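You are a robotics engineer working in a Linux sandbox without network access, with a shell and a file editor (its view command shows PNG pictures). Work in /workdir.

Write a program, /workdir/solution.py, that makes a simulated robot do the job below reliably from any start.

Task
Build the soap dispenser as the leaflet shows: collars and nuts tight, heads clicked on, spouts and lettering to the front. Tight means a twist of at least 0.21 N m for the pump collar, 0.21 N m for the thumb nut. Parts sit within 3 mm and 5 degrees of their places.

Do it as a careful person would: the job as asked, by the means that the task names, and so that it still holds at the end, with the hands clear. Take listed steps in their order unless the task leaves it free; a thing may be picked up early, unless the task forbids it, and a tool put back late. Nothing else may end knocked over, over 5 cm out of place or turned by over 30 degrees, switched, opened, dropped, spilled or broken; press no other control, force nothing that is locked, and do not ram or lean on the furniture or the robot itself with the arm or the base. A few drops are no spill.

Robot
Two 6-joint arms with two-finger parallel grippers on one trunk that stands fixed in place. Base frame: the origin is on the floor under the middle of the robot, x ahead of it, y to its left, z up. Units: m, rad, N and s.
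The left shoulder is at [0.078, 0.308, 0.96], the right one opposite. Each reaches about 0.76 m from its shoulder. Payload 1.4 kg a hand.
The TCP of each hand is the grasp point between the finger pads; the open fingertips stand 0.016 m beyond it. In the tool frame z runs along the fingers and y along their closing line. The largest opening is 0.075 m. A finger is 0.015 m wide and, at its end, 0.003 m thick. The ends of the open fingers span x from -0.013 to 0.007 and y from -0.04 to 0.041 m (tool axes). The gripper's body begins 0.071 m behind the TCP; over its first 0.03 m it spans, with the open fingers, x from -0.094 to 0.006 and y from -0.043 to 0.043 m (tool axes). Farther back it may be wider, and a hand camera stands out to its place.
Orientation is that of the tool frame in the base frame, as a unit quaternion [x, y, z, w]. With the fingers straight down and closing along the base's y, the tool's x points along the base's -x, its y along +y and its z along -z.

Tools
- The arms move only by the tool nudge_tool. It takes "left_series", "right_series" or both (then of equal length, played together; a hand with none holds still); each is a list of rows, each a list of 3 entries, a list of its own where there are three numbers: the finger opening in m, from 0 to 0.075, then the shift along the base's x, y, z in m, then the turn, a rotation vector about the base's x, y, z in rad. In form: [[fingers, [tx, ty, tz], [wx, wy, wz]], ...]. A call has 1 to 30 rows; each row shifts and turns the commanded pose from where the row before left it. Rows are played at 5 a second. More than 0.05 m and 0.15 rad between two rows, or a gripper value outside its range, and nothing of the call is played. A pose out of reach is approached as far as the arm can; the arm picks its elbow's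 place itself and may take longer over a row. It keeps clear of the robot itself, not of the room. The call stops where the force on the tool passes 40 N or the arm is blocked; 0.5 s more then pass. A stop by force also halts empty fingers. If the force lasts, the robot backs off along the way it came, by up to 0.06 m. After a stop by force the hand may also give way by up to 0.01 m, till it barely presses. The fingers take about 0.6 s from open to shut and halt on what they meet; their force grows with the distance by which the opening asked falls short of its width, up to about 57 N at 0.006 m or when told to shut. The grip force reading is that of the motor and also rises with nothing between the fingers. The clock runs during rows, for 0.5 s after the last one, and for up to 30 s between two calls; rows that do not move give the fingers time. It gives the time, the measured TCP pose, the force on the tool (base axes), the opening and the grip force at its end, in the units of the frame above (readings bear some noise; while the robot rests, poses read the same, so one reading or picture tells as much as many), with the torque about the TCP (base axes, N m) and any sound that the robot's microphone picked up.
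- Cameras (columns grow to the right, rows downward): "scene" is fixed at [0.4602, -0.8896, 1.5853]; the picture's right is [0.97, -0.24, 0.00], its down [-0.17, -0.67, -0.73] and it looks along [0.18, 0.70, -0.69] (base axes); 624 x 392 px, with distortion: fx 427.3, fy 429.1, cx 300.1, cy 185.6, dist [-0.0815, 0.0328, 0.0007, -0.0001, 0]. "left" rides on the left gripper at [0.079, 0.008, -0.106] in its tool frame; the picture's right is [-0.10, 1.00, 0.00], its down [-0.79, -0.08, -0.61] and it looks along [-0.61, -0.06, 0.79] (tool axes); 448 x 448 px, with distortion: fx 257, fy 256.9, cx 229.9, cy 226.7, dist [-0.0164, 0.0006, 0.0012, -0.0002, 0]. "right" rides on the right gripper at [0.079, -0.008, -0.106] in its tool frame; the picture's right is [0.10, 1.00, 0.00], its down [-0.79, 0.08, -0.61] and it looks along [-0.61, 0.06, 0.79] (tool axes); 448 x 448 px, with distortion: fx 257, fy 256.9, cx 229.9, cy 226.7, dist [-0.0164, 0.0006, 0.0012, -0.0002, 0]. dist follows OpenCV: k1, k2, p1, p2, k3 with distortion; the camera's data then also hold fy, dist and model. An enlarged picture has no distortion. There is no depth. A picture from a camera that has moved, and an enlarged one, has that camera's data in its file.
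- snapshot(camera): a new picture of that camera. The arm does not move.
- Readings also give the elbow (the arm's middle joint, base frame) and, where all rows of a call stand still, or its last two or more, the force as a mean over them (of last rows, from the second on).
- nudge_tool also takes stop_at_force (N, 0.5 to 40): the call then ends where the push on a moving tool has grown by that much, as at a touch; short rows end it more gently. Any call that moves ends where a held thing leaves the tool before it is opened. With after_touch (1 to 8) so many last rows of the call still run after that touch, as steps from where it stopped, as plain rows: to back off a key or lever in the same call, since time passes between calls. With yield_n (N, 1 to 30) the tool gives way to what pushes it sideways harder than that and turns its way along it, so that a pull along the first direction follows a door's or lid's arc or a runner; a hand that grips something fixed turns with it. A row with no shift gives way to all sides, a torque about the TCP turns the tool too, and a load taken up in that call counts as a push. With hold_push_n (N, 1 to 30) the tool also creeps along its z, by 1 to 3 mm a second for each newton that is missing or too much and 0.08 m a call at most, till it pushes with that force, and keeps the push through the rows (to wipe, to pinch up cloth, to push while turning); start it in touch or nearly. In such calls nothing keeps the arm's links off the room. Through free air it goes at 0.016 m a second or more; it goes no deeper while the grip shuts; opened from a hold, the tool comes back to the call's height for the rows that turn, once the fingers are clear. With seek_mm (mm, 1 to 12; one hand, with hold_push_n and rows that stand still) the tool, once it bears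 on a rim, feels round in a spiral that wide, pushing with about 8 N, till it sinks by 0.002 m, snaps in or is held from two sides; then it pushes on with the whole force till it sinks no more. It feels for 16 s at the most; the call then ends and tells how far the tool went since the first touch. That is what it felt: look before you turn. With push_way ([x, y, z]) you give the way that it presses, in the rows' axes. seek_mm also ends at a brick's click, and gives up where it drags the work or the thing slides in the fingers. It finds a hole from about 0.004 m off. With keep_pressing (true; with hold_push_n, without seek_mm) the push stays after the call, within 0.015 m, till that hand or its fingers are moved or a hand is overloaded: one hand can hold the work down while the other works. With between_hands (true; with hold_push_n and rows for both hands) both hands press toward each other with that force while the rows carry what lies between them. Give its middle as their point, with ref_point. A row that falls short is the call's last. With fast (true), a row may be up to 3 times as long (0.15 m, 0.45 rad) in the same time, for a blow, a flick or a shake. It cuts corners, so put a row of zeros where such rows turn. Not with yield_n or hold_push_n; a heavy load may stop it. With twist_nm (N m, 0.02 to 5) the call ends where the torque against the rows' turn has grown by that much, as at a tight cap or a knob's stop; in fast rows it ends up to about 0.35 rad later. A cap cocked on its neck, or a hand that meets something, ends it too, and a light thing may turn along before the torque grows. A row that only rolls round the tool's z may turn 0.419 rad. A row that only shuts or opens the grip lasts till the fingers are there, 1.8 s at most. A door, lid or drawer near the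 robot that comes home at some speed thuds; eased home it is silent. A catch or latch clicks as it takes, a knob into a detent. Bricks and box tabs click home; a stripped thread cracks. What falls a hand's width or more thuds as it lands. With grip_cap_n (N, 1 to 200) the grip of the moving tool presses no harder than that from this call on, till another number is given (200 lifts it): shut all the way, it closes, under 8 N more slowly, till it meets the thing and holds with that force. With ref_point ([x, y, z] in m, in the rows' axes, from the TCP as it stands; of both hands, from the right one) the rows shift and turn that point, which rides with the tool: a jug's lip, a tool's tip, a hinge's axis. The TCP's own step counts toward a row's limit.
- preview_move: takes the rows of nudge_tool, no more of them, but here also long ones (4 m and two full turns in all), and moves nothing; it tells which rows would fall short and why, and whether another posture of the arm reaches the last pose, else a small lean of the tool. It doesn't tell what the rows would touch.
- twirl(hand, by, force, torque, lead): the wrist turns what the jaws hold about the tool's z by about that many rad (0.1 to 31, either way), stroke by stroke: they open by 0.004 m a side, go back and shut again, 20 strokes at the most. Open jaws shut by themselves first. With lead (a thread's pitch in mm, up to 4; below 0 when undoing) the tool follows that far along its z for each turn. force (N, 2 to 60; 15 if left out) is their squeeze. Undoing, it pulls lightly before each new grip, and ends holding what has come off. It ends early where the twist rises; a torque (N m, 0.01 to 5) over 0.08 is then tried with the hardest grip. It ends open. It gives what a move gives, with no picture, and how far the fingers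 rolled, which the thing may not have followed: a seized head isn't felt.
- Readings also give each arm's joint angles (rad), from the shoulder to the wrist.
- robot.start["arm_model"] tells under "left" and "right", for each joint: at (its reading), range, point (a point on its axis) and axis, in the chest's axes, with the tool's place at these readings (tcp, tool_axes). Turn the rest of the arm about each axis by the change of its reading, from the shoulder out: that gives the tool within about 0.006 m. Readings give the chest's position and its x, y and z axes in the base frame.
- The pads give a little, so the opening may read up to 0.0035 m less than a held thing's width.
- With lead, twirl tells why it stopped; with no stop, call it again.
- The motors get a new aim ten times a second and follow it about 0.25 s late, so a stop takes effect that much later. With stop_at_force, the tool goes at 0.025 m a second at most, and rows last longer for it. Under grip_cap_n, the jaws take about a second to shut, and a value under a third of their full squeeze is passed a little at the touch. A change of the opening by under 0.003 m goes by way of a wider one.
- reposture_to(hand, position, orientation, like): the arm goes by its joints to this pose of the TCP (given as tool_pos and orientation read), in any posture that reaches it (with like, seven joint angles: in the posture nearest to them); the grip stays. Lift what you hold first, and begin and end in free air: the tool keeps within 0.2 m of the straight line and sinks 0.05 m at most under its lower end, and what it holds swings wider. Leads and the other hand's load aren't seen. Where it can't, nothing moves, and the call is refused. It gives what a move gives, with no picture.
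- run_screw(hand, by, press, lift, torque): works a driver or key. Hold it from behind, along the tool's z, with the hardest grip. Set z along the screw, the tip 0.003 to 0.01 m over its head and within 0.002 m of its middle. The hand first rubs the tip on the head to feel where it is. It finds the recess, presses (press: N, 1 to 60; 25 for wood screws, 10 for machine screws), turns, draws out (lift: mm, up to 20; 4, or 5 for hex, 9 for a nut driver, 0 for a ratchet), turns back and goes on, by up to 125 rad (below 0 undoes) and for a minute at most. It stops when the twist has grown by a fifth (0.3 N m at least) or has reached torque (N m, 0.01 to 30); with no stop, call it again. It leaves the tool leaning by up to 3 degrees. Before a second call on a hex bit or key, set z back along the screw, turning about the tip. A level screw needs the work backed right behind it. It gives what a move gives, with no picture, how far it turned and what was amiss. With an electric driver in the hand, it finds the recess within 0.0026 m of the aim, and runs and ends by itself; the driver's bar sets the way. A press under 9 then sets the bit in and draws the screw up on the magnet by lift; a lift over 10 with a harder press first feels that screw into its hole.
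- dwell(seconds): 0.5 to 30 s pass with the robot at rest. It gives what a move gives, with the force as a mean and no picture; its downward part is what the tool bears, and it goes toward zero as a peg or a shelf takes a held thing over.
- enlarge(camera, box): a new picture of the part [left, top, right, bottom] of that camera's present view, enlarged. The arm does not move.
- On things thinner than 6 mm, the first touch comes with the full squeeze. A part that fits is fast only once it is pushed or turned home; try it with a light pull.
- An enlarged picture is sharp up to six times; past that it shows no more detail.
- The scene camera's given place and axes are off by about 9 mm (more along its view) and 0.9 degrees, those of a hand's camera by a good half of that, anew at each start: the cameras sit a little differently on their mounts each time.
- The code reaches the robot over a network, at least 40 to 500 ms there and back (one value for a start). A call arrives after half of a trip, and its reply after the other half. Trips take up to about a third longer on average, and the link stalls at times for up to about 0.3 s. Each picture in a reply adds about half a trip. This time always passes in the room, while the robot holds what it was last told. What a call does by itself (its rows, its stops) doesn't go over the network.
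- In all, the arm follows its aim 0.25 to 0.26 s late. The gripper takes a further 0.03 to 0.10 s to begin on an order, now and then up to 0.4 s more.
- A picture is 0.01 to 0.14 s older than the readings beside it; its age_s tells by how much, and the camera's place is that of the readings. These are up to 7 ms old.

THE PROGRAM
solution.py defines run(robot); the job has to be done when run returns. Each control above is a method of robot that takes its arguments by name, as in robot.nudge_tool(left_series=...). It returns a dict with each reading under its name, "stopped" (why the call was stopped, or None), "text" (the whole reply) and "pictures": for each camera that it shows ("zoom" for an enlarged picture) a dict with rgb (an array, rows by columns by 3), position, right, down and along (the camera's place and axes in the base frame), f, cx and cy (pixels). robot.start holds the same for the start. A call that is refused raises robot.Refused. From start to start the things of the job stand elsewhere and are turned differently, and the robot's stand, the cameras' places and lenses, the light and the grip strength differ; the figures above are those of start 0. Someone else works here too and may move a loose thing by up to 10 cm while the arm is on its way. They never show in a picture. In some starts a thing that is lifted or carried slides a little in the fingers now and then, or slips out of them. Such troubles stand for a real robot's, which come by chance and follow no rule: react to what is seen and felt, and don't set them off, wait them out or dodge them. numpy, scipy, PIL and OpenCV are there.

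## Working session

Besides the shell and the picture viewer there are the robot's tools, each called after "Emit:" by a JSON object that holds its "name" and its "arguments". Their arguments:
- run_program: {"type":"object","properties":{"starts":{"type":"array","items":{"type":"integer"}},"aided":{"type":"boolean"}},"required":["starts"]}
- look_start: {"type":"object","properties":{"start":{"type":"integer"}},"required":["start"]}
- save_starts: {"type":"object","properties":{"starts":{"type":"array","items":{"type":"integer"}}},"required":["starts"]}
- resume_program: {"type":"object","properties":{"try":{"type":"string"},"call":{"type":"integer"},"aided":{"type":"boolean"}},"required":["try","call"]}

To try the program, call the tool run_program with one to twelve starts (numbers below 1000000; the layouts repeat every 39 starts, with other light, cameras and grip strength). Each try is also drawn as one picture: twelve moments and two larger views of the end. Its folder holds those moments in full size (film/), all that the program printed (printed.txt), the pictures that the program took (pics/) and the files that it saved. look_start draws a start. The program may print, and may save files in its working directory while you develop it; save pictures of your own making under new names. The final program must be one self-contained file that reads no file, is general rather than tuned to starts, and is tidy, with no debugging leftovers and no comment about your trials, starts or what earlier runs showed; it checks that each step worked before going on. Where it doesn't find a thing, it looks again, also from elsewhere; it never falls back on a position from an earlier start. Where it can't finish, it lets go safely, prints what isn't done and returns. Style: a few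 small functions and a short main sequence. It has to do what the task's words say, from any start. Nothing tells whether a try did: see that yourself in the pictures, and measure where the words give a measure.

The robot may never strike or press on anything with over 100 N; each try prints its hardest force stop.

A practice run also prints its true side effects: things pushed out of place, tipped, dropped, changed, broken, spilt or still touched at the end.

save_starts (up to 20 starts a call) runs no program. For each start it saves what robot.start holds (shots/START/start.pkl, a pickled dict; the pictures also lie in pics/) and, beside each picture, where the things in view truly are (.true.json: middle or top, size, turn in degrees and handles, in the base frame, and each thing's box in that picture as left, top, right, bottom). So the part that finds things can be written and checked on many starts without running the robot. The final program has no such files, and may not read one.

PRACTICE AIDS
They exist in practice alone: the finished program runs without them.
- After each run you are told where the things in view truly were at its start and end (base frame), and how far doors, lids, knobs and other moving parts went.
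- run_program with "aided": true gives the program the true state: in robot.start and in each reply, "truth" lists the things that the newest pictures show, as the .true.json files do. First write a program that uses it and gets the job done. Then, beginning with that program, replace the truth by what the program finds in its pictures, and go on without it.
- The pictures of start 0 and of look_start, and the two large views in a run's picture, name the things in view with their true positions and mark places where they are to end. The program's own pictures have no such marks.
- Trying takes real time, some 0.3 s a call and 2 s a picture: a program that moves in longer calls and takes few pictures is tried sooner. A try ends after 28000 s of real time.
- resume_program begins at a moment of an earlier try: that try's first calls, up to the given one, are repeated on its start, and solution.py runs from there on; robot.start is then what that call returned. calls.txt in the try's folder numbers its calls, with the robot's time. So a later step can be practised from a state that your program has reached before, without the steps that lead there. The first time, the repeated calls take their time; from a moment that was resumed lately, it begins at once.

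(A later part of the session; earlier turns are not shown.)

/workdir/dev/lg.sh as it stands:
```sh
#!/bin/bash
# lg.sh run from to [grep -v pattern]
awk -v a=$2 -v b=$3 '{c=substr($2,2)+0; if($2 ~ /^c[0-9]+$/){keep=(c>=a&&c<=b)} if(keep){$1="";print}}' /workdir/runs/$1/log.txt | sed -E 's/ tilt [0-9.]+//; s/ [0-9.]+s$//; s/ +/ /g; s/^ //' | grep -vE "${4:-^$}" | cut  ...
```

```bash
cd /workdir && for s in 7 16; do n=$(grep "CHECKPOINT held nut" runs/020_start$s/log.txt | awk '{print substr($2,2)}'); bash dev/lg.sh 020_start$s $n 400 ' fit |grip|trim 0' 150 | sed -E 's/ sd \[.*//; s/miss \(.*\) F/F/' | awk 'NR<16 || /SEAT|TIGH|>/' | sed -E 's/SEAT nut 1 //' | tr '\n' ';' | cut -c1-2600; echo; echo; done;  n=$(grep "CHECKPOINT collar" runs/020_start2/log.txt | awk '{print substr($2,2)}'); bash dev/lg.sh 020_start2 $((n-16)) 400 ' fit |grip|trim 0' 170
```

```text
c170 CHECKPOINT held nut 1;c170 enter right;c172 post_observer right;c175 True (-1.7 -3.7 28.4 | -1.0 0.5 0.1);c178 True (-0.6 -2.0 20.0 | -0.5 0.2 -0.0);c182 trim 4 (1.29 2.48 -1.84 | 0.93 -0.69 0.01) -> (-0.35 -0.05 -0.76 | 0.21 -0.76 -0.19);c183 True (-0.2 1.1 19.0 | -0.1 0.4 0.3);c184 trim 1 (0.40 -0.68 -0.77 | 0.41 -0.71 -0.30) -> (0.14 -0.05 -0.73 | 0.36 -0.76 -0.29);c185 True (-0.0 1.2 19.2 | -0.1 0.3 0.3);c191 trim 6 (0.25 -0.74 -0.96 | 0.44 -0.67 -0.25) -> (1.26 1.10 1.12 | 1.35 -1.58 -0.09);c193 True (-0.6 -1.1 16.3 | -1.5 1.2 -0.1);c195 trim 2 (0.94 1.22 1.88 | 1.52 -1.53 0.13) -> (0.58 -0.27 -1.22 | 1.48 -1.58 -0.01);c196 True (0.7 0.5 19.8 | -1.3 0.9 -0.1);c198 sink 8.6 4 True 2 moved (-1.21 -0.00 -13.17 | -0.72 0.89 0.11) F [-6.2, -6.0, -2.1] T [0.1, -0.14, -0.01];c198 push_home right;c205 True (0.3 1.4 6.6 | -1.2 1.0 0.0);c210 True (0.1 0.2 7.5 | -0.3 0.2 0.2);c217 trim 2 (-0.82 1.36 -2.01 | 0.21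 0.04 -0.26) -> (0.75 0.05 -0.51 | -0.65 -0.02 -0.13);c223 True (0.0 0.0 7.0 | -0.0 0.0 -0.0);c229 True (-0.0 0.0 6.2 | -0.0 -0.0 -0.0);c235 True (-0.0 0.0 5.5 | -0.0 -0.0 -0.0);c241 True (0.0 -0.0 4.9 | -0.0 -0.0 -0.0);c247 True (0.0 0.0 4.2 | -0.0 0.0 0.0);c253 True (-0.0 0.0 3.4 | -0.0 -0.0 -0.0);c259 True (-0.0 0.0 2.8 | -0.0 -0.0 0.0);c265 True (-0.0 0.0 2.0 | -0.0 -0.0 0.0);c271 True (-0.0 -0.0 1.3 | -0.0 -0.0 -0.0);c283 TIGHTEN False 0.09 7 (-1.27 -1.49 0.16 | -0.02 0.56 -15.84) F [-1.0, 0.8, 0.8] T [-0.22, -0.07, 0.09];c287 True (-0.0 -0.0 0.6 | -0.0 -0.0 -0.0);c296 TIGHTEN True 0.09 4 (0.26 -0.84 0.38 | -0.12 0.11 -4.18) F [-1.9, 1.4, -0.9] T [-0.21, 0.1, 0.52];c299 True (-0.0 -0.0 -0.2 | 0.0 -0.0 -0.0);


c176 CHECKPOINT held nut 1;c176 enter right;c178 post_observer right;c181 True (0.7 -0.3 29.7 | -0.7 0.6 -0.2);c184 True (-2.1 0.6 20.5 | 0.1 0.4 0.3);c186 trim 2 (2.87 0.49 -2.28 | 0.46 -1.13 -0.25) -> (-0.14 -0.13 -1.92 | 0.28 -0.53 -0.05);c187 True (0.9 1.2 20.2 | 0.2 -0.1 0.2);c188 trim 1 (0.11 -0.77 -2.03 | 0.29 -0.59 -0.18) -> (-0.08 -0.41 -2.01 | 0.50 -0.51 -0.14);c189 True (0.9 0.8 20.0 | 0.0 -0.1 0.2);c192 sink 8.8 4 True 3 moved (-1.58 -1.17 -12.37 | -1.10 1.27 -0.01) F [-4.0, -2.0, 1.1] T [-0.01, 0.0, 0.02];c192 push_home right;c197 sink 3.7 2 False 5 moved (-0.11 0.21 -0.71 | -0.06 0.11 0.07) F [-4.5, -3.7, 4.1] T [0.0, -0.07, 0.0];c199 True (-0.0 -0.0 7.0 | -0.4 0.9 0.1);c199 let_go right;c204 True (0.0 0.1 7.2 | -0.2 0.2 0.0);c210 trim 2 (0.12 1.80 -1.94 | 0.09 0.09 0.54) -> (-0.63 0.26 -0.57 | -0.77 -0.11 0.74);c216 True (0.0 0.0 6.7 | -0.0 0.0 -0.0);c222 True (0.0 0.0 6.0 | -0.0 0.0 0.0);c228 True (0.0 0.0 5.3 | -0.0 0.0 -0.0);c234 True (0.0 0.0 4.6 | -0.0 0.0 -0.0);c240 True (0.0 0.0 3.8 | -0.0 0.0 0.0);c246 True (0.1 0.0 3.0 | -0.1 0.0 0.0);c252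 True (0.2 0.1 2.0 | -0.1 0.1 -0.0);c258 True (0.2 0.1 1.2 | -0.1 0.1 -0.0);c270 TIGHTEN False 0.08 7 (1.96 -0.86 -0.03 | 0.01 0.31 -15.98) F [1.5, 1.7, 2.9] T [-0.21, -0.22, 0.09];c274 True (0.1 0.1 0.5 | -0.1 0.1 -0.0);c286 TIGHTEN False 0.08 7 (0.16 -0.07 -0.02 | -0.06 0.27 -16.00) F [4.8, 4.9, -0.6] T [-0.18, -0.07, 0.11];c290 True (0.1 0.1 -0.2 | -0.1 0.1 -0.0);c298 TIGHTEN True 0.08499999999999999 3 (0.54 -0.51 0.18 | -0.19 0.01 -1.46) F [3.1, 2.1, 0.0] T [-0.13, -0.01, 0.51];c301 True (-0.0 0.0 -0.5 | -0.0 -0.0 -0.0);


c291 SEAT collar 2 True (0.0 0.0 1.8 | -0.0 -0.0 -0.0) sd [0.1 0.1 0.3] true [422. -80. 876.] yaw 33
c293 stroke right 21 miss (0.76 0.41 1.63 | 0.45 0.64 -0.84) F [-5.8, -4.8, 0.0] T [0.01, -0.03, 0.19]
c301 TIGHTEN True 0.1 5 (-0.43 0.51 0.69 | -0.01 0.23 -7.74) F [6.1, 2.4, -1.5] T [-0.02, 0.06, 0.55]
c304 SEAT collar 2 True (0.0 0.0 0.9 | -0.0 -0.0 0.0) sd [0.1 0.1 0.3] true [422. -80. 875.] yaw -65
c305 CHECKPOINT collar 2
c305 plan head 2 right w24 z15 yaw 14 pitch 22 slack 0.67 -> yaw 10 pitch 21 slack 0.69 final
c305 pick right head 2
c312 CHECKPOINT held head 2
c312 enter right
c314 post_observer right
c317 SEAT head 2 True (0.8 4.1 25.3 | 0.2 -0.2 -0.6) sd [0.5 0.3 0.4] true [410. -75. 933.] yaw -95
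c320 SEAT head 2 True (0.2 -0.6 15.2 | 0.2 0.0 0.3) sd [0.3 0.2 0.2] true [409. -80. 923.] yaw -94
c325 trim 5 (0.53 1.03 -2.96 | 0.37 -0.83 -0.34) -> (-0.40 -0.43 -0.44 | 0.14 -0.09 -0.33)
c326 SEAT head 2 True (1.9 -0.3 12.9 | 0.1 -0.5 0.3) sd [0.4 0.2 0.3] true [411. -80. 921.] yaw -95
c329 trim 3 (-1.40 0.73 -0.70 | 0.26 -0.02 -0.35) -> (-0.34 -0.56 -0.47 | -0.34 -0.39 -0.50)
c330 SEAT head 2 True (0.2 1.5 12.6 | 0.7 -0.1 0.5) sd [0.4 0.2 0.4] true [409. -78. 920.] yaw -94
c332 trim 2 (0.11 -1.15 -0.39 | -0.33 -0.36 -0.51) -> (-0.51 -0.29 -0.70 | 0.02 -0.24 -0.45)
c334 SEAT head 2 True (1.0 -0.0 12.9 | 0.2 -0.4 0.5) sd [0.2 0.2 0.2] true [410. -79. 920.] yaw -94
c345 sink 7.7 4 True 11 moved (-0.68 0.86 -7.83 | -0.38 0.79 0.07) F [-4.1, -3.3, 4.3] T [-0.01, 0.05, 0.05]
c346 press 2 (0.01 0.10 0.31 | 0.01 -0.11 -0.00) F [-1.6, -1.7, 3.8] T [-0.02, 0.01, 0.0]
c347 press 2 (0.10 -0.20 -0.00 | 0.00 0.00 -0.00) F [-0.7, -1.2, 5.0] T [-0.04, 0.03, 0.04]
c348 SEAT head 2 True (0.1 0.6 2.5 | -0.3 0.6 0.6) sd [0.3 0.6 0.6] true [410. -79. 913.] yaw -94
c348 true [423. -80. 836.] yaw -51
c349 press 4 (0.28 -0.68 -0.11 | 0.12 0.13 -0.09) F [-0.2, 0.5, 5.9] T [-0.05, 0.03, 0.0]
c350 press 4 (0.10 -0.20 -0.20 | 0.00 0.00 -0.00) F [0.2, -0.6, 6.0] T [-0.06, 0.02, -0.01]
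c351 SEAT head 2 True (-0.1 -0.2 1.7 | -0.2 0.9 0.5) sd [0.3 0.8 0.6] true [410. -79. 913.] yaw -94
c351 true [423. -80. 836.] yaw -51
c352 press 6 (-0.21 -0.10 -1.00 | -0.01 0.11 0.00) F [1.5, 1.2, 7.9] T [-0.05, 0.02, -0.04]
c353 press 6 (-0.60 0.70 -0.50 | -0.02 -0.00 0.11) F [-0.5, -0.6, 8.9] T [-0.03, 0.02, -0.06]
c354 SEAT head 2 True (-0.1 0.4 0.6 | -0.2 1.0 0.7) sd [0.3 0.9 1.2] true [410. -79. 911.] yaw -94
c354 true [423. -80. 836.] yaw -51
c355 press 9 (-0.11 0.10 -1.21 | -0.01 0.11 0.00) F [0.3, 0.8, 11.2] T [-0.07, 0.01, -0.03]
c356 > heard: snap
c356 press 9 (-0.02 -0.51 -3.40 | -0.13 0.12 -0.03) F [0.1, 0.8, 9.6] T [-0.08, -0.01, -0.04]
c357 SEAT head 2 True (-0.3 -0.0 -3.8 | -0.3 1.1 0.7) sd [0.4 1. 1.7] true [409. -79. 907.] yaw -94
c357 true [423. -80. 836.] yaw -51
c358 press 12 (-0.70 1.10 -0.70 | -0.04 -0.01 0.22) F [0.3, 0.4, 14.2] T [0.01, -0.05, -0.04]
c359 press 12 (0.00 0.30 -0.00 | -0.00 -0.00 0.00) F [1.1, 0.0, 15.7] T [-0.03, -0.02, 0.01]
c360 SEAT head 2 True (-0.2 1.3 -3.5 | -0.4 1.3 1.0) sd [0.3 1.1 1.9] true [410. -79. 907.] yaw -94
c360 true [423. -80. 836.] yaw -51
c361 press 16 (-0.53 0.00 -1.01 | -0.05 0.22 0.12) F [-3.5, -2.7, 18.3] T [0.02, -0.08, 0.02]
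c362 press 16 (0.11 0.10 0.01 | 0.01 -0.11 -0.00) F [0.1, -1.2, 18.4] T [-0.02, -0.06, 0.01]
c363 SEAT head 2 True (-0.3 1.3 -3.7 | -0.4 1.5 1.1) sd [0.3 1.1 2.2] true [410. -79. 907.] yaw -94
c363 true [423. -80. 836.] yaw -51
c364 press 20 (-1.35 -0.42 -1.21 | -0.16 0.43 -0.01) F [-2.4, -3.1, 20.9] T [0.05, -0.13, 0.02]
c365 press 20 (-0.40 -0.20 -0.49 | 0.00 -0.00 0.00) F [-1.1, -0.8, 22.0] T [0.04, -0.12, -0.01]
c366 SEAT head 2 True (-0.6 0.6 -4.5 | -0.7 2.1 1.1) sd [0.4 1.2 2.5] true [410. -79. 907.] yaw -94
c366 true [423. -80. 836.] yaw -51
c367 press 25 (-1.70 -1.47 -5.62 | -0.56 0.87 -0.09) F [-0.8, -0.4, 25.8] T [0.06, -0.2, -0.03]
c368 press 25 (0.10 0.30 -0.30 | -0.00 -0.00 0.00) F [-1.1, -2.1, 28.1] T [0.05, -0.22, 0.01]
c369 SEAT head 2 False (-2.3 -0.8 -10.5 | -1.3 3.0 1.0) sd [1. 1.3 2.8] true [410. -79. 907.] yaw -94
c369 true [423. -80. 836.] yaw -51
c370 press 30 (-0.81 -0.12 -0.79 | -0.14 0.10 0.10) F [-1.0, -0.6, 31.4] T [0.05, -0.22, 0.03]
c371 press 30 (0.00 0.20 -0.10 | -0.00 -0.00 0.00) F [-0.2, -0.6, 32.7] T [0.06, -0.21, 0.02]
c372 SEAT head 2 False (-3.3 -0.8 -11.4 | -1.4 3.0 1.1) sd [1.3 1.4 3. ] true [410. -79. 907.] yaw -94
c372 true [423. -80. 836.] yaw -51
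c372 let_go right
c378 SEAT head 2 True (-0.0 -0.0 -1.1 | -0.0 -0.2 0.5) sd [0.3 0.2 1.6] true [410. -79. 907.] yaw -94
c378 CHECKPOINT head 2
c378 CHECKPOINT end
```

```bash
cd /workdir; wc -l src/*; ls runs | tail -8
```

```text
  163 src/a_geom.py
  261 src/b_shape.py
  280 src/c_see.py
  281 src/d_arm.py
  141 src/e_cell.py
  209 src/f_move.py
   81 src/g_plan.py
  191 src/h_hand.py
   76 src/i_screw.py
  140 src/j_clear.py
 1823 total
019_start13
019_start4
019_start7
019_start8
020_start10
020_start16
020_start2
020_start7
```

```bash
cd /workdir; cat src/a_geom.py src/b_shape.py
```

```text
"""Builds the soap dispenser with two soft, loosely calibrated arms.

The hand cameras fit edge models of the parts.  One Kalman filter turns these fits into the places of
all things and the errors of the arms, so each part is steered home by what is seen next to it.
Every part has its origin under its middle, z up and its front towards -x.
"""
import collections
import copy
import functools
import itertools

import cv2
import numpy as np
from scipy.spatial import ConvexHull
from scipy.spatial.transform import Rotation

MM = 1e-3
DEG = np.pi / 180
X, Y, Z = range(3)
UP = np.array([0., 0., 1.])
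TABLE, MAT = .75, .008


class Trouble(Exception):
    """A step did not work out."""


class Lost(Trouble):
    """A thing is not where it was believed to be."""

    def __init__(self, thing):
        super().__init__(f'lost sight of the {thing.name}')
        self.thing = thing


# ---------------------------------------------------------------- geometry

def shift(*p):
    T = np.eye(4)
    T[:3, 3] = p[0] if len(p) == 1 else p
    return T


def turn(axis, angle):
    T = np.eye(4)
    i, j = (axis + 1) % 3, (axis + 2) % 3
    T[i, i] = T[j, j] = np.cos(angle)
    T[j, i] = np.sin(angle)
    T[i, j] = -T[j, i]
    return T


def inv(T):
    out = np.eye(4)
    out[:3, :3] = T[:3, :3].T
    out[:3, 3] = -T[:3, 3] @ T[:3, :3]
    return out


def apply(T, points):
    return np.asarray(points) @ T[:3, :3].T + T[:3, 3]


def unit(v):
    return v / (np.linalg.norm(v, axis=-1, keepdims=True) + 1e-12)


def exp6(d):
    T = shift(d[:3])
    T[:3, :3] = Rotation.from_rotvec(d[3:]).as_matrix()
    return T


def log6(T):
    return np.r_[T[:3, 3], Rotation.from_matrix(T[:3, :3]).as_rotvec()]


def adjoint(T):
    R, (x, y, z) = T[:3, :3], T[:3, 3]
    return np.block([[R, np.array([[0, -z, y], [z, 0, -x], [-y, x, 0]]) @ R], [0 * R, R]])


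def gap(A, B):
    """The shift of the origin and the turn that take pose A to pose B, in the outer axes."""
    return np.r_[B[:3, 3] - A[:3, 3], Rotation.from_matrix(B[:3, :3] @ A[:3, :3].T).as_rotvec()]


def nudged(T, d):
    """The pose that lies the gap d from T."""
    out = exp6(d) @ T
    out[:3, 3] = T[:3, 3] + d[:3]
    return out


def between(A, B, share):
    return nudged(A, share * gap(A, B))


def heading(T):
    return np.arctan2(T[1, 0], T[0, 0])


def wrap(angle):
    return (angle + np.pi) % (2 * np.pi) - np.pi


def doubt(level, height=0., tilt=0., yaw=0.):
    """Standard deviations of a pose, given in mm and degrees."""
    return np.array([level * MM, level * MM, height * MM, tilt * DEG, tilt * DEG, yaw * DEG]) + 1e-5


def hand_at(point, yaw, pitch):
    """A tool pose: fingers down, then swung forward by pitch, with forward lying along yaw."""
    return shift(point) @ turn(Z, yaw) @ turn(Y, np.pi - pitch)


# ---------------------------------------------------------------- arm kinematics

SHOULDER, UPPER, FORE, RISE, WRIST, CRANK, FINGER = .02, .264, .245, .06, .074, .044, .1663
AXES = Z, Y, Y, Y, X, Z
LINKS = np.eye(4), shift(SHOULDER, 0, 0), shift(0, 0, UPPER), shift(FORE, 0, RISE), shift(0, 0, -WRIST), np.eye(4)
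FLANGE = shift(-CRANK, 0, -FINGER) @ turn(Y, np.pi)
MASSES = np.array([0, 1.3, 1, .45, .35, .75])
CENTROIDS = np.array([[0, 0, 0, 1], [0, 0, .13, 1], [.125, 0, .05, 1], [0, 0, -.05, 1], [0, 0, -.01, 1], [0, 0, -.08, 1]])
STRAIGHT = -np.arctan2(FORE, RISE)
LOWEST = np.array([-2.5, -.7, STRAIGHT + .15, -3.07, -1.5, -2.02])
HIGHEST = np.array([2.5, 2.02, 1.45, -.07, 1.5, 2.02])


def joint_frames(base, q):
    """The frames of the six joints, followed by that of the tool."""
    frames = [shift(base)]
    for link, axis, angle in zip(LINKS, AXES, q):
        frames.append(frames[-1] @ link @ turn(axis, angle))
    return np.array(frames[1:] + [frames[-1] @ FLANGE])


def joint_twists(frames, about):
    """How each joint (column) moves the point about and turns the tool."""
    axes = frames[range(6), :3, AXES]
    return np.c_[np.cross(axes, about - frames[:6, :3, 3]), axes].T


def gravity_torques(frames):
    lift = [joint_twists(frames, (frame @ centroid)[:3])[Z] for frame, centroid in zip(frames, CENTROIDS)]
    return -9.8 * MASSES @ np.tril(lift)


def solve_joints(base, T):
    """Elbow-up joint angles for one or many tool poses; a pose out of reach gets a straight elbow."""
    x, y, z = np.moveaxis((T @ [-CRANK, 0, -FINGER, 1])[..., :3] - base, -1, 0)
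    swing = np.arctan2(y, x)
    c, s = np.cos(swing)[..., None], np.sin(swing)[..., None]
    R = T[..., :3, :3] * [-1, 1, -1]
    ahead, aside = c * R[..., 0, :] + s * R[..., 1, :], c * R[..., 1, :] - s * R[..., 0, :]
    lean = np.arctan2(ahead[..., 2], R[..., 2, 2])
    r, h = np.hypot(x, y) - SHOULDER + WRIST * np.sin(lean), z + WRIST * np.cos(lean)
    fore = np.hypot(FORE, RISE)
    bend = np.arccos(np.clip((r * r + h * h - UPPER ** 2 - fore ** 2) / (2 * UPPER * fore), -1, 1))
    upper = np.arctan2(r, h) - np.arctan2(fore * np.sin(bend), UPPER + fore * np.cos(bend))
    elbow = bend + STRAIGHT
    return np.stack([swing, upper, elbow, lean - upper - elbow, -np.arcsin(np.clip(aside[..., 2], -1, 1)),
                     np.arctan2(aside[..., 0], aside[..., 1])], -1)


# ---------------------------------------------------------------- models of things (given in mm)

def circle(radius, z, x=0., y=0., count=40):
    t = np.linspace(0, 2 * np.pi, count, endpoint=False)
    return np.c_[x + radius * np.cos(t), y + radius * np.sin(t), np.full(count, z)]


def oblong(xs, ys, z, radius=0.):
    corners = np.array([[xs[1], ys[1]], [xs[0], ys[1]], [xs[0], ys[0]], [xs[1], ys[0]]])
    centres = corners - radius * np.array([[1, 1], [-1, 1], [-1, -1], [1, -1]])
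    t = (np.arange(4)[:, None] + np.linspace(0, 1, 5 if radius else 1)) * np.pi / 2
    flat = (centres[:, None] + radius * np.stack([np.cos(t), np.sin(t)], 2)).reshape(-1, 2)
    return np.c_[flat, np.full(len(flat), z)]


def about(middle, half):
    return middle - half, middle + half


class Shape:
    """Convex solids, whose outlines show as edges, and creases drawn on them."""

    def __init__(self, colour=None, turns=1):
        self.colour, self.turns = colour, [turn(Z, 2 * np.pi * k / turns) for k in range(turns)]
        self.points, self.creases, self.solids = np.zeros((0, 3)), np.zeros((0, 2), int), []
        self.blocks, self.cloud, self.core = np.zeros((0, 7)), np.zeros((0, 3)), np.zeros((0, 3))
        self.rests, self.grips = [np.eye(4)], []

    def add(self, points):
        self.points = np.r_[self.points, np.asarray(points) * MM]
        return np.arange(len(self.points) - len(points), len(self.points))

    def crease(self, points, closed=True):
        ids = self.add(points)
        self.creases = np.r_[self.creases, np.c_[ids, np.roll(ids, -1)][:len(ids) if closed else -1]]
        return self

    def solid(self, *parts, rounding=0., outlined=True):
        """Adds the hull of these points, a rounded block around it, and points all over and well inside it."""
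        ids = self.add(np.concatenate(parts))
        planes = np.unique(ConvexHull(self.points[ids]).equations.round(6), axis=0)
        self.solids.append((ids, planes, outlined))
        low, high = self.points[ids].min(0), self.points[ids].max(0)
        self.blocks = np.r_[self.blocks, [[*(low + high) / 2, *(high - low) / 2, rounding * MM]]]
        grid = np.array(list(itertools.product(*(np.linspace(a, b, min(int((b - a) / .014) + 3, 21))
                                                 for a, b in zip(low, high)))))
        grid = grid[(grid @ planes[:, :3].T + planes[:, 3]).max(1) < 2 * MM]
        self.cloud = np.r_[self.cloud, grid]
        some = np.random.default_rng(0).choice(grid, int(2.5 * len(grid) ** .45))
        self.core = np.r_[self.core, some + np.clip((low + high) / 2 - some, -.005, .005) * .6]
        return self

    def box(self, xs, ys, zs, radius=0.):
        low, high = (oblong(xs, ys, z, radius) for z in zs)
        if not radius:
            for edge in zip(low, high):
                self.crease(edge, closed=False)
        return self.solid(low, high, rounding=radius).crease(high).crease(low)

    def lathe(self, *profile, x=0., y=0., rims=()):
        """A convex turned solid through (radius, z) points; rims lists the points that show as creases."""
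        for i in rims:
            self.crease(circle(*profile[i], x, y))
        return self.solid(*(circle(*point, x, y) for point in profile), rounding=max(profile)[0])

    def pipe(self, start, end, radius):
        ring = circle(radius, 0, count=16)
        ring = ring[:, :1] * [0, 1, 0] + ring[:, 1:2] * np.cross(unit(np.subtract(end, start)), [0, 1, 0])
        return self.solid(start + ring, end + ring)

    def middle(self):
        return (self.points.min(0) + self.points.max(0)) / 2

    def resting(self, *leans):
        """Sets the ways to rest on a floor, each as a turn about the thing's own z and a tilt, in degrees."""
        self.rests = []
        for spin, tilt in leans:
            T = turn(Y, tilt * DEG) @ turn(Z, spin * DEG) @ shift(-self.middle())
            self.rests.append(shift(0, 0, -apply(T, self.points)[:, Z].min()) @ T)
        return self

    def held(self, point, width, yaws, pitches, cost=0.):
        """Adds grips that pinch the thing about this point."""
        for yaw, pitch in itertools.product(yaws, pitches):
            tool = hand_at(np.array(point) * MM, yaw * DEG, pitch * DEG) @ shift(-PINCH)
            balls = hand_balls(width * MM + .006)
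            if (self.distance(apply(tool, balls[:, :3])) > balls[:, 3]).all():
                self.grips.append(Grip(tool, width * MM, cost))
        return self

    def distance(self, points):
        centres, halves, rounding = self.blocks[:, :3], self.blocks[:, 3:6], self.blocks[:, 6]
        outside = lambda a, b: np.hypot(np.maximum(a, 0), np.maximum(b, 0)) + np.minimum(np.maximum(a, b), 0)
        x, y, z = np.moveaxis(abs(points[..., None, :] - centres) - halves, -1, 0)
        return outside(outside(x + rounding, y + rounding) - rounding, z).min(-1)

    def hides(self, points, eye, grow):
        """Which of these points cannot be seen from the eye when the solids are grown."""
        hidden, rays = np.zeros(len(points), bool), unit(points - eye)
        middles, radii = self.blocks[:, :3] - eye, np.linalg.norm(self.blocks[:, 3:6], axis=1) + .003
        grazed = (middles ** 2).sum(1) - (rays @ middles.T) ** 2 < radii ** 2
        for k in np.flatnonzero(grazed.any(0)):
            near, planes = grazed[:, k], self.solids[k][1]
            at_point = points[near] @ planes[:, :3].T + planes[:, 3] - grow
            at_eye = planes[:, :3] @ eye + planes[:, 3] - grow
            crossing = at_point / (at_point - at_eye + 1e-12)
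            enters = np.where(at_point > 0, np.where(at_eye > 0, 2, crossing), 0).max(1)
            leaves = np.where((at_eye > 0) & (at_point <= 0), crossing, 1).min(1)
            hidden[near] |= enters < leaves
        return hidden


# ---------------------------------------------------------------- the hand

Grip = collections.namedtuple('Grip', 'tool width cost')
WIDEST = .075
PINCH = np.array([-1, 0, 9]) * MM     # the spot on the pads that meets a part
FINGER_EDGE = np.array([(-59.7, 2.9, -47), (-17.2, .1, .1), (-4.2, 0, 14.2), (6, .1, 14.9), (6.4, 2.8, 16),
                        (6.6, 7.8, -12.6), (6.6, 15.8, -31.9)])
FINGER_BALLS = np.array([(5, 14.5, 1.5), (-3, 13, 1.5), (4.5, 6, 2), (-9, 6, 2), (4, -3, 2.5), (-6, -3, 2.5),
                         (-17, -3, 2), (3, -13, 4), (-11, -13, 4), (-26, -13, 3), (0, -30, 6), (-18, -30, 6),
                         (-40, -30, 5), (-3, -52, 9), (-28, -52, 9), (-56, -52, 9), (-70, -63, 9)])
BODY_BALLS = np.array([(x, y, -93, 23) for x in (-72, -44, -16) for y in (-21, 21)] + [
    (x, y, -78, 10) for x, ys in ((-87, range(-36, 37, 12)), (-66, (-36, 36)), (-44, (-36, 36))) for y in ys] + [
    (-44, 0, -130, 36), (-44, 0, -170, 40), (20, 0, -125, 12), (55, 0, -120, 12), (86, 0, -114, 24)])


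@functools.lru_cache(None)
def hand_shape(opening):
    """The hand as its camera sees it, at an opening in mm."""
    shape = Shape()
    tip = [(-4.2, 0, 14.2), (6.4, 0, 16), (6.4, 2.8, 16), (-17.2, 0, 0)]
    neck = [(6.6, 0, -12.6), (6.6, 7.8, -12.6), (-28.6, 0, -12.6)]
    root = [(6.6, 0, -56), (6.6, 27, -56), (-68, 2, -56), (-68, 20, -56)]
    for side in 1, -1:
        edge, *rings = ((np.array(ring) + [0, opening / 2, 0]) * [1, side, 1] for ring in (FINGER_EDGE, tip, neck, root))
        shape.crease(edge, closed=False).solid(*rings[:2], outlined=False).solid(*rings[1:], outlined=False)
    return shape.solid(*(oblong((-94, 10), (-70, 70), z) for z in (-60, -75)), outlined=False)


@functools.lru_cache(None)
def limb_shapes(margin):
    """Boxes around the forearm and around the hand's body, grown by a margin in mm."""
    def boxes(*spans):
        shape = Shape()
        for span in spans:
            shape.box(*(np.array(span) + [-margin, margin]))
        return shape
    return (boxes([(-40, 285), (-45, 45), (-40, 100)]),
            boxes([(-95, 10), (-46, 46), (-115, margin / 2 - 71)], [(-85, 0), (-42, 42), (-270, -115)],
                  [(0, 112), (-30, 30), (-145, -90)]))


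def hand_balls(opening):
    """Spheres (x, y, z, radius) that fill the hand."""
    x, z, radius = FINGER_BALLS.T * MM
    return np.concatenate([np.c_[x, side * (opening / 2 + radius), z, radius] for side in (1, -1)] + [BODY_BALLS * MM])


# ---------------------------------------------------------------- the kit

AROUND, SQUARE, STEEP = range(0, 360, 15), range(0, 360, 90), (8, 15, 22, 30, 38, 46)
ROWS = {'green': 68, 'purple': 0, 'orange': -68}
POSTS = 124, -124


def bracket_shape():
    shape = Shape('grey').box((-43, 28), (-138, 138), (0, 26), 5).box((28, 30.9), (-100, 100), (0, 74.3))
    for y in ROWS.values():
        shape.crease(oblong(about(0, 21.7), about(y, 24.8), 26)).crease(oblong(about(-34, 2.65), about(y, 22.9), 26))
    for y in POSTS:
        shape.lathe((7, 26), (7, 113.8), y=y, rims=[1]).lathe((3.8, 113.8), (3.8, 135.3), (3.1, 136), y=y)
        shape.crease(circle(3.5, 28, 59.7, np.sign(y) * 34, 16)[:, ::-1])
    for y in POSTS:
        shape.held((0, y, 62), 14, range(0, 360, 20), (25, 38, 50, 62))
    return shape


def plate_shape(colour):
    shape = Shape(colour).box((-1.95, 1.95), (-21.9, 21.9), (0, 29.9)).resting((0, 90), (180, 90))
    return shape.held((0, 0, 24), 44, (0,), STEEP).held((0, 0, 24), 4, (90, 270), STEEP, .7)


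def refill_shape(colour):
    rings = [oblong(about(0, 16.1 + 5 * np.sin(t)), about(0, 19.1 + 5 * np.sin(t)), z, 5 * np.sin(t) + .01)
             for t in np.linspace(0, np.pi / 2, 4) for z in (5 - 5 * np.cos(t), 104 + 5 * np.cos(t))]
    shape = Shape(colour, 2).solid(*rings, rounding=5).lathe((11.4, 109), (11.4, 123), (10.9, 124))
    shape.crease(circle(8.5, 124)).resting((0, 0), (0, 90), (90, 90))
    for z, cost in (88, 0), (62, .2), (30, .8):
        shape.held((0, 0, z), 48, (0, 180), range(-180, 180, 12), cost)
        shape.held((0, 0, z), 42, (90, 270), range(-180, 180, 12), cost)
    return shape.held((0, 0, 119), 23, AROUND, (20, 35, 50, 62), 1)


def insert_shape():
    shape = Shape('grey', 24).lathe((2.55, 0), (2.55, 73)).lathe((2.55, 73), (7.5, 83), (7.5, 113))
    shape.lathe((11.6, 113), (11.6, 115), rims=[1]).lathe((6.45, 115), (6.45, 129.8), (5.5, 130.8))
    shape.lathe((3.95, 130.8), (3.95, 138.2), (3.2, 139)).resting((0, 85.4))
    return shape.held((0, 0, 125), 13, AROUND, (22, 30, 38, 46, 54))


def collar_shape():
    shape = Shape('black', 24).lathe((15.5, 0), (15.5, 14.2), (14.5, 17), rims=[2]).crease(circle(7.15, 17))
    return shape.held((0, 0, 11), 31, AROUND, STEEP)


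def with_bar(shape, z):
    shape.box((-23, 23), (-138, 138), (z, z + 8), 6)
    for radius, ys in (17.1, ROWS.values()), (4.55, POSTS):
        for y in ys:
            shape.crease(circle(radius, z + 8, y=y))
    return shape


def bar_shape():
    return with_bar(Shape('grey', 2), 0).held((0, 0, 6), 46, (90, 270), STEEP)


def nut_shape():
    shape = Shape('gold', 24).lathe((13.9, 4.1), (13.9, 13.3), (13, 14.2), rims=[2]).crease(circle(4.3, 14.2))
    shape.lathe((7.2, 0), (7.2, 4.1))
    return shape.held((0, 0, 10.5), 28, AROUND, STEEP)


def head_shape():
    shape = Shape('grey').lathe((12, 9.6), (12, 19.1), (11, 20.2), rims=[1, 2]).lathe((6.4, 0), (6.4, 9.6))
    shape.pipe((-11, 0, 15.8), (-30, 0, 15.8), 3.8).pipe((-30, 0, 15.8), (-36, 0, 11), 3.8)
    return shape.held((0, 0, 15), 24, range(-60, 61, 15), STEEP)


def left_mat_shape(stocked=False):
    shape = Shape('blue').box((-35, 204), (-142.4, 142.4), (-8, 0), 10)
    blue = shape.core[shape.core[:, X] > .04]
    for y in 100, -100:
        shape.box((-29.8, 29.8), about(y, 5), (0, 8))
    for y in 90, 0, -90:
        shape.box(about(75, 7.7), about(y, 27.7), (0, 10.5), 2)
        if stocked:
            shape.box(about(75, 1.95), about(y, 21.9), (0, 29.9))
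    if stocked:
        with_bar(shape, 8)
    shape.core = blue
    return shape


def right_mat_shape():
    shape = Shape('blue').box((-230, 29.7), (-120, 120), (-7.3, 0), 10).box((-20, 20), (-100, 100), (106.8, 116.2), 4)
    for y in 96.2, -96.2:
        shape.box((-19.3, 19.3), about(y, 3.8), (0, 106.8))
    return shape


def room_shape():
    """The table, its cluttered back and the wall, as they lie around the right mat."""
    shape = Shape()
    for xs, ys, zs in (((-280, 600), (-900, 1030), (-200, -8)), ((55, 600), (-900, 460), (-8, 230)),
                       ((172, 600), (460, 1030), (-8, 230)), ((-900, 600), (1030, 1100), (-200, 700))):
        shape.box(xs, ys, zs)
    return shape
```

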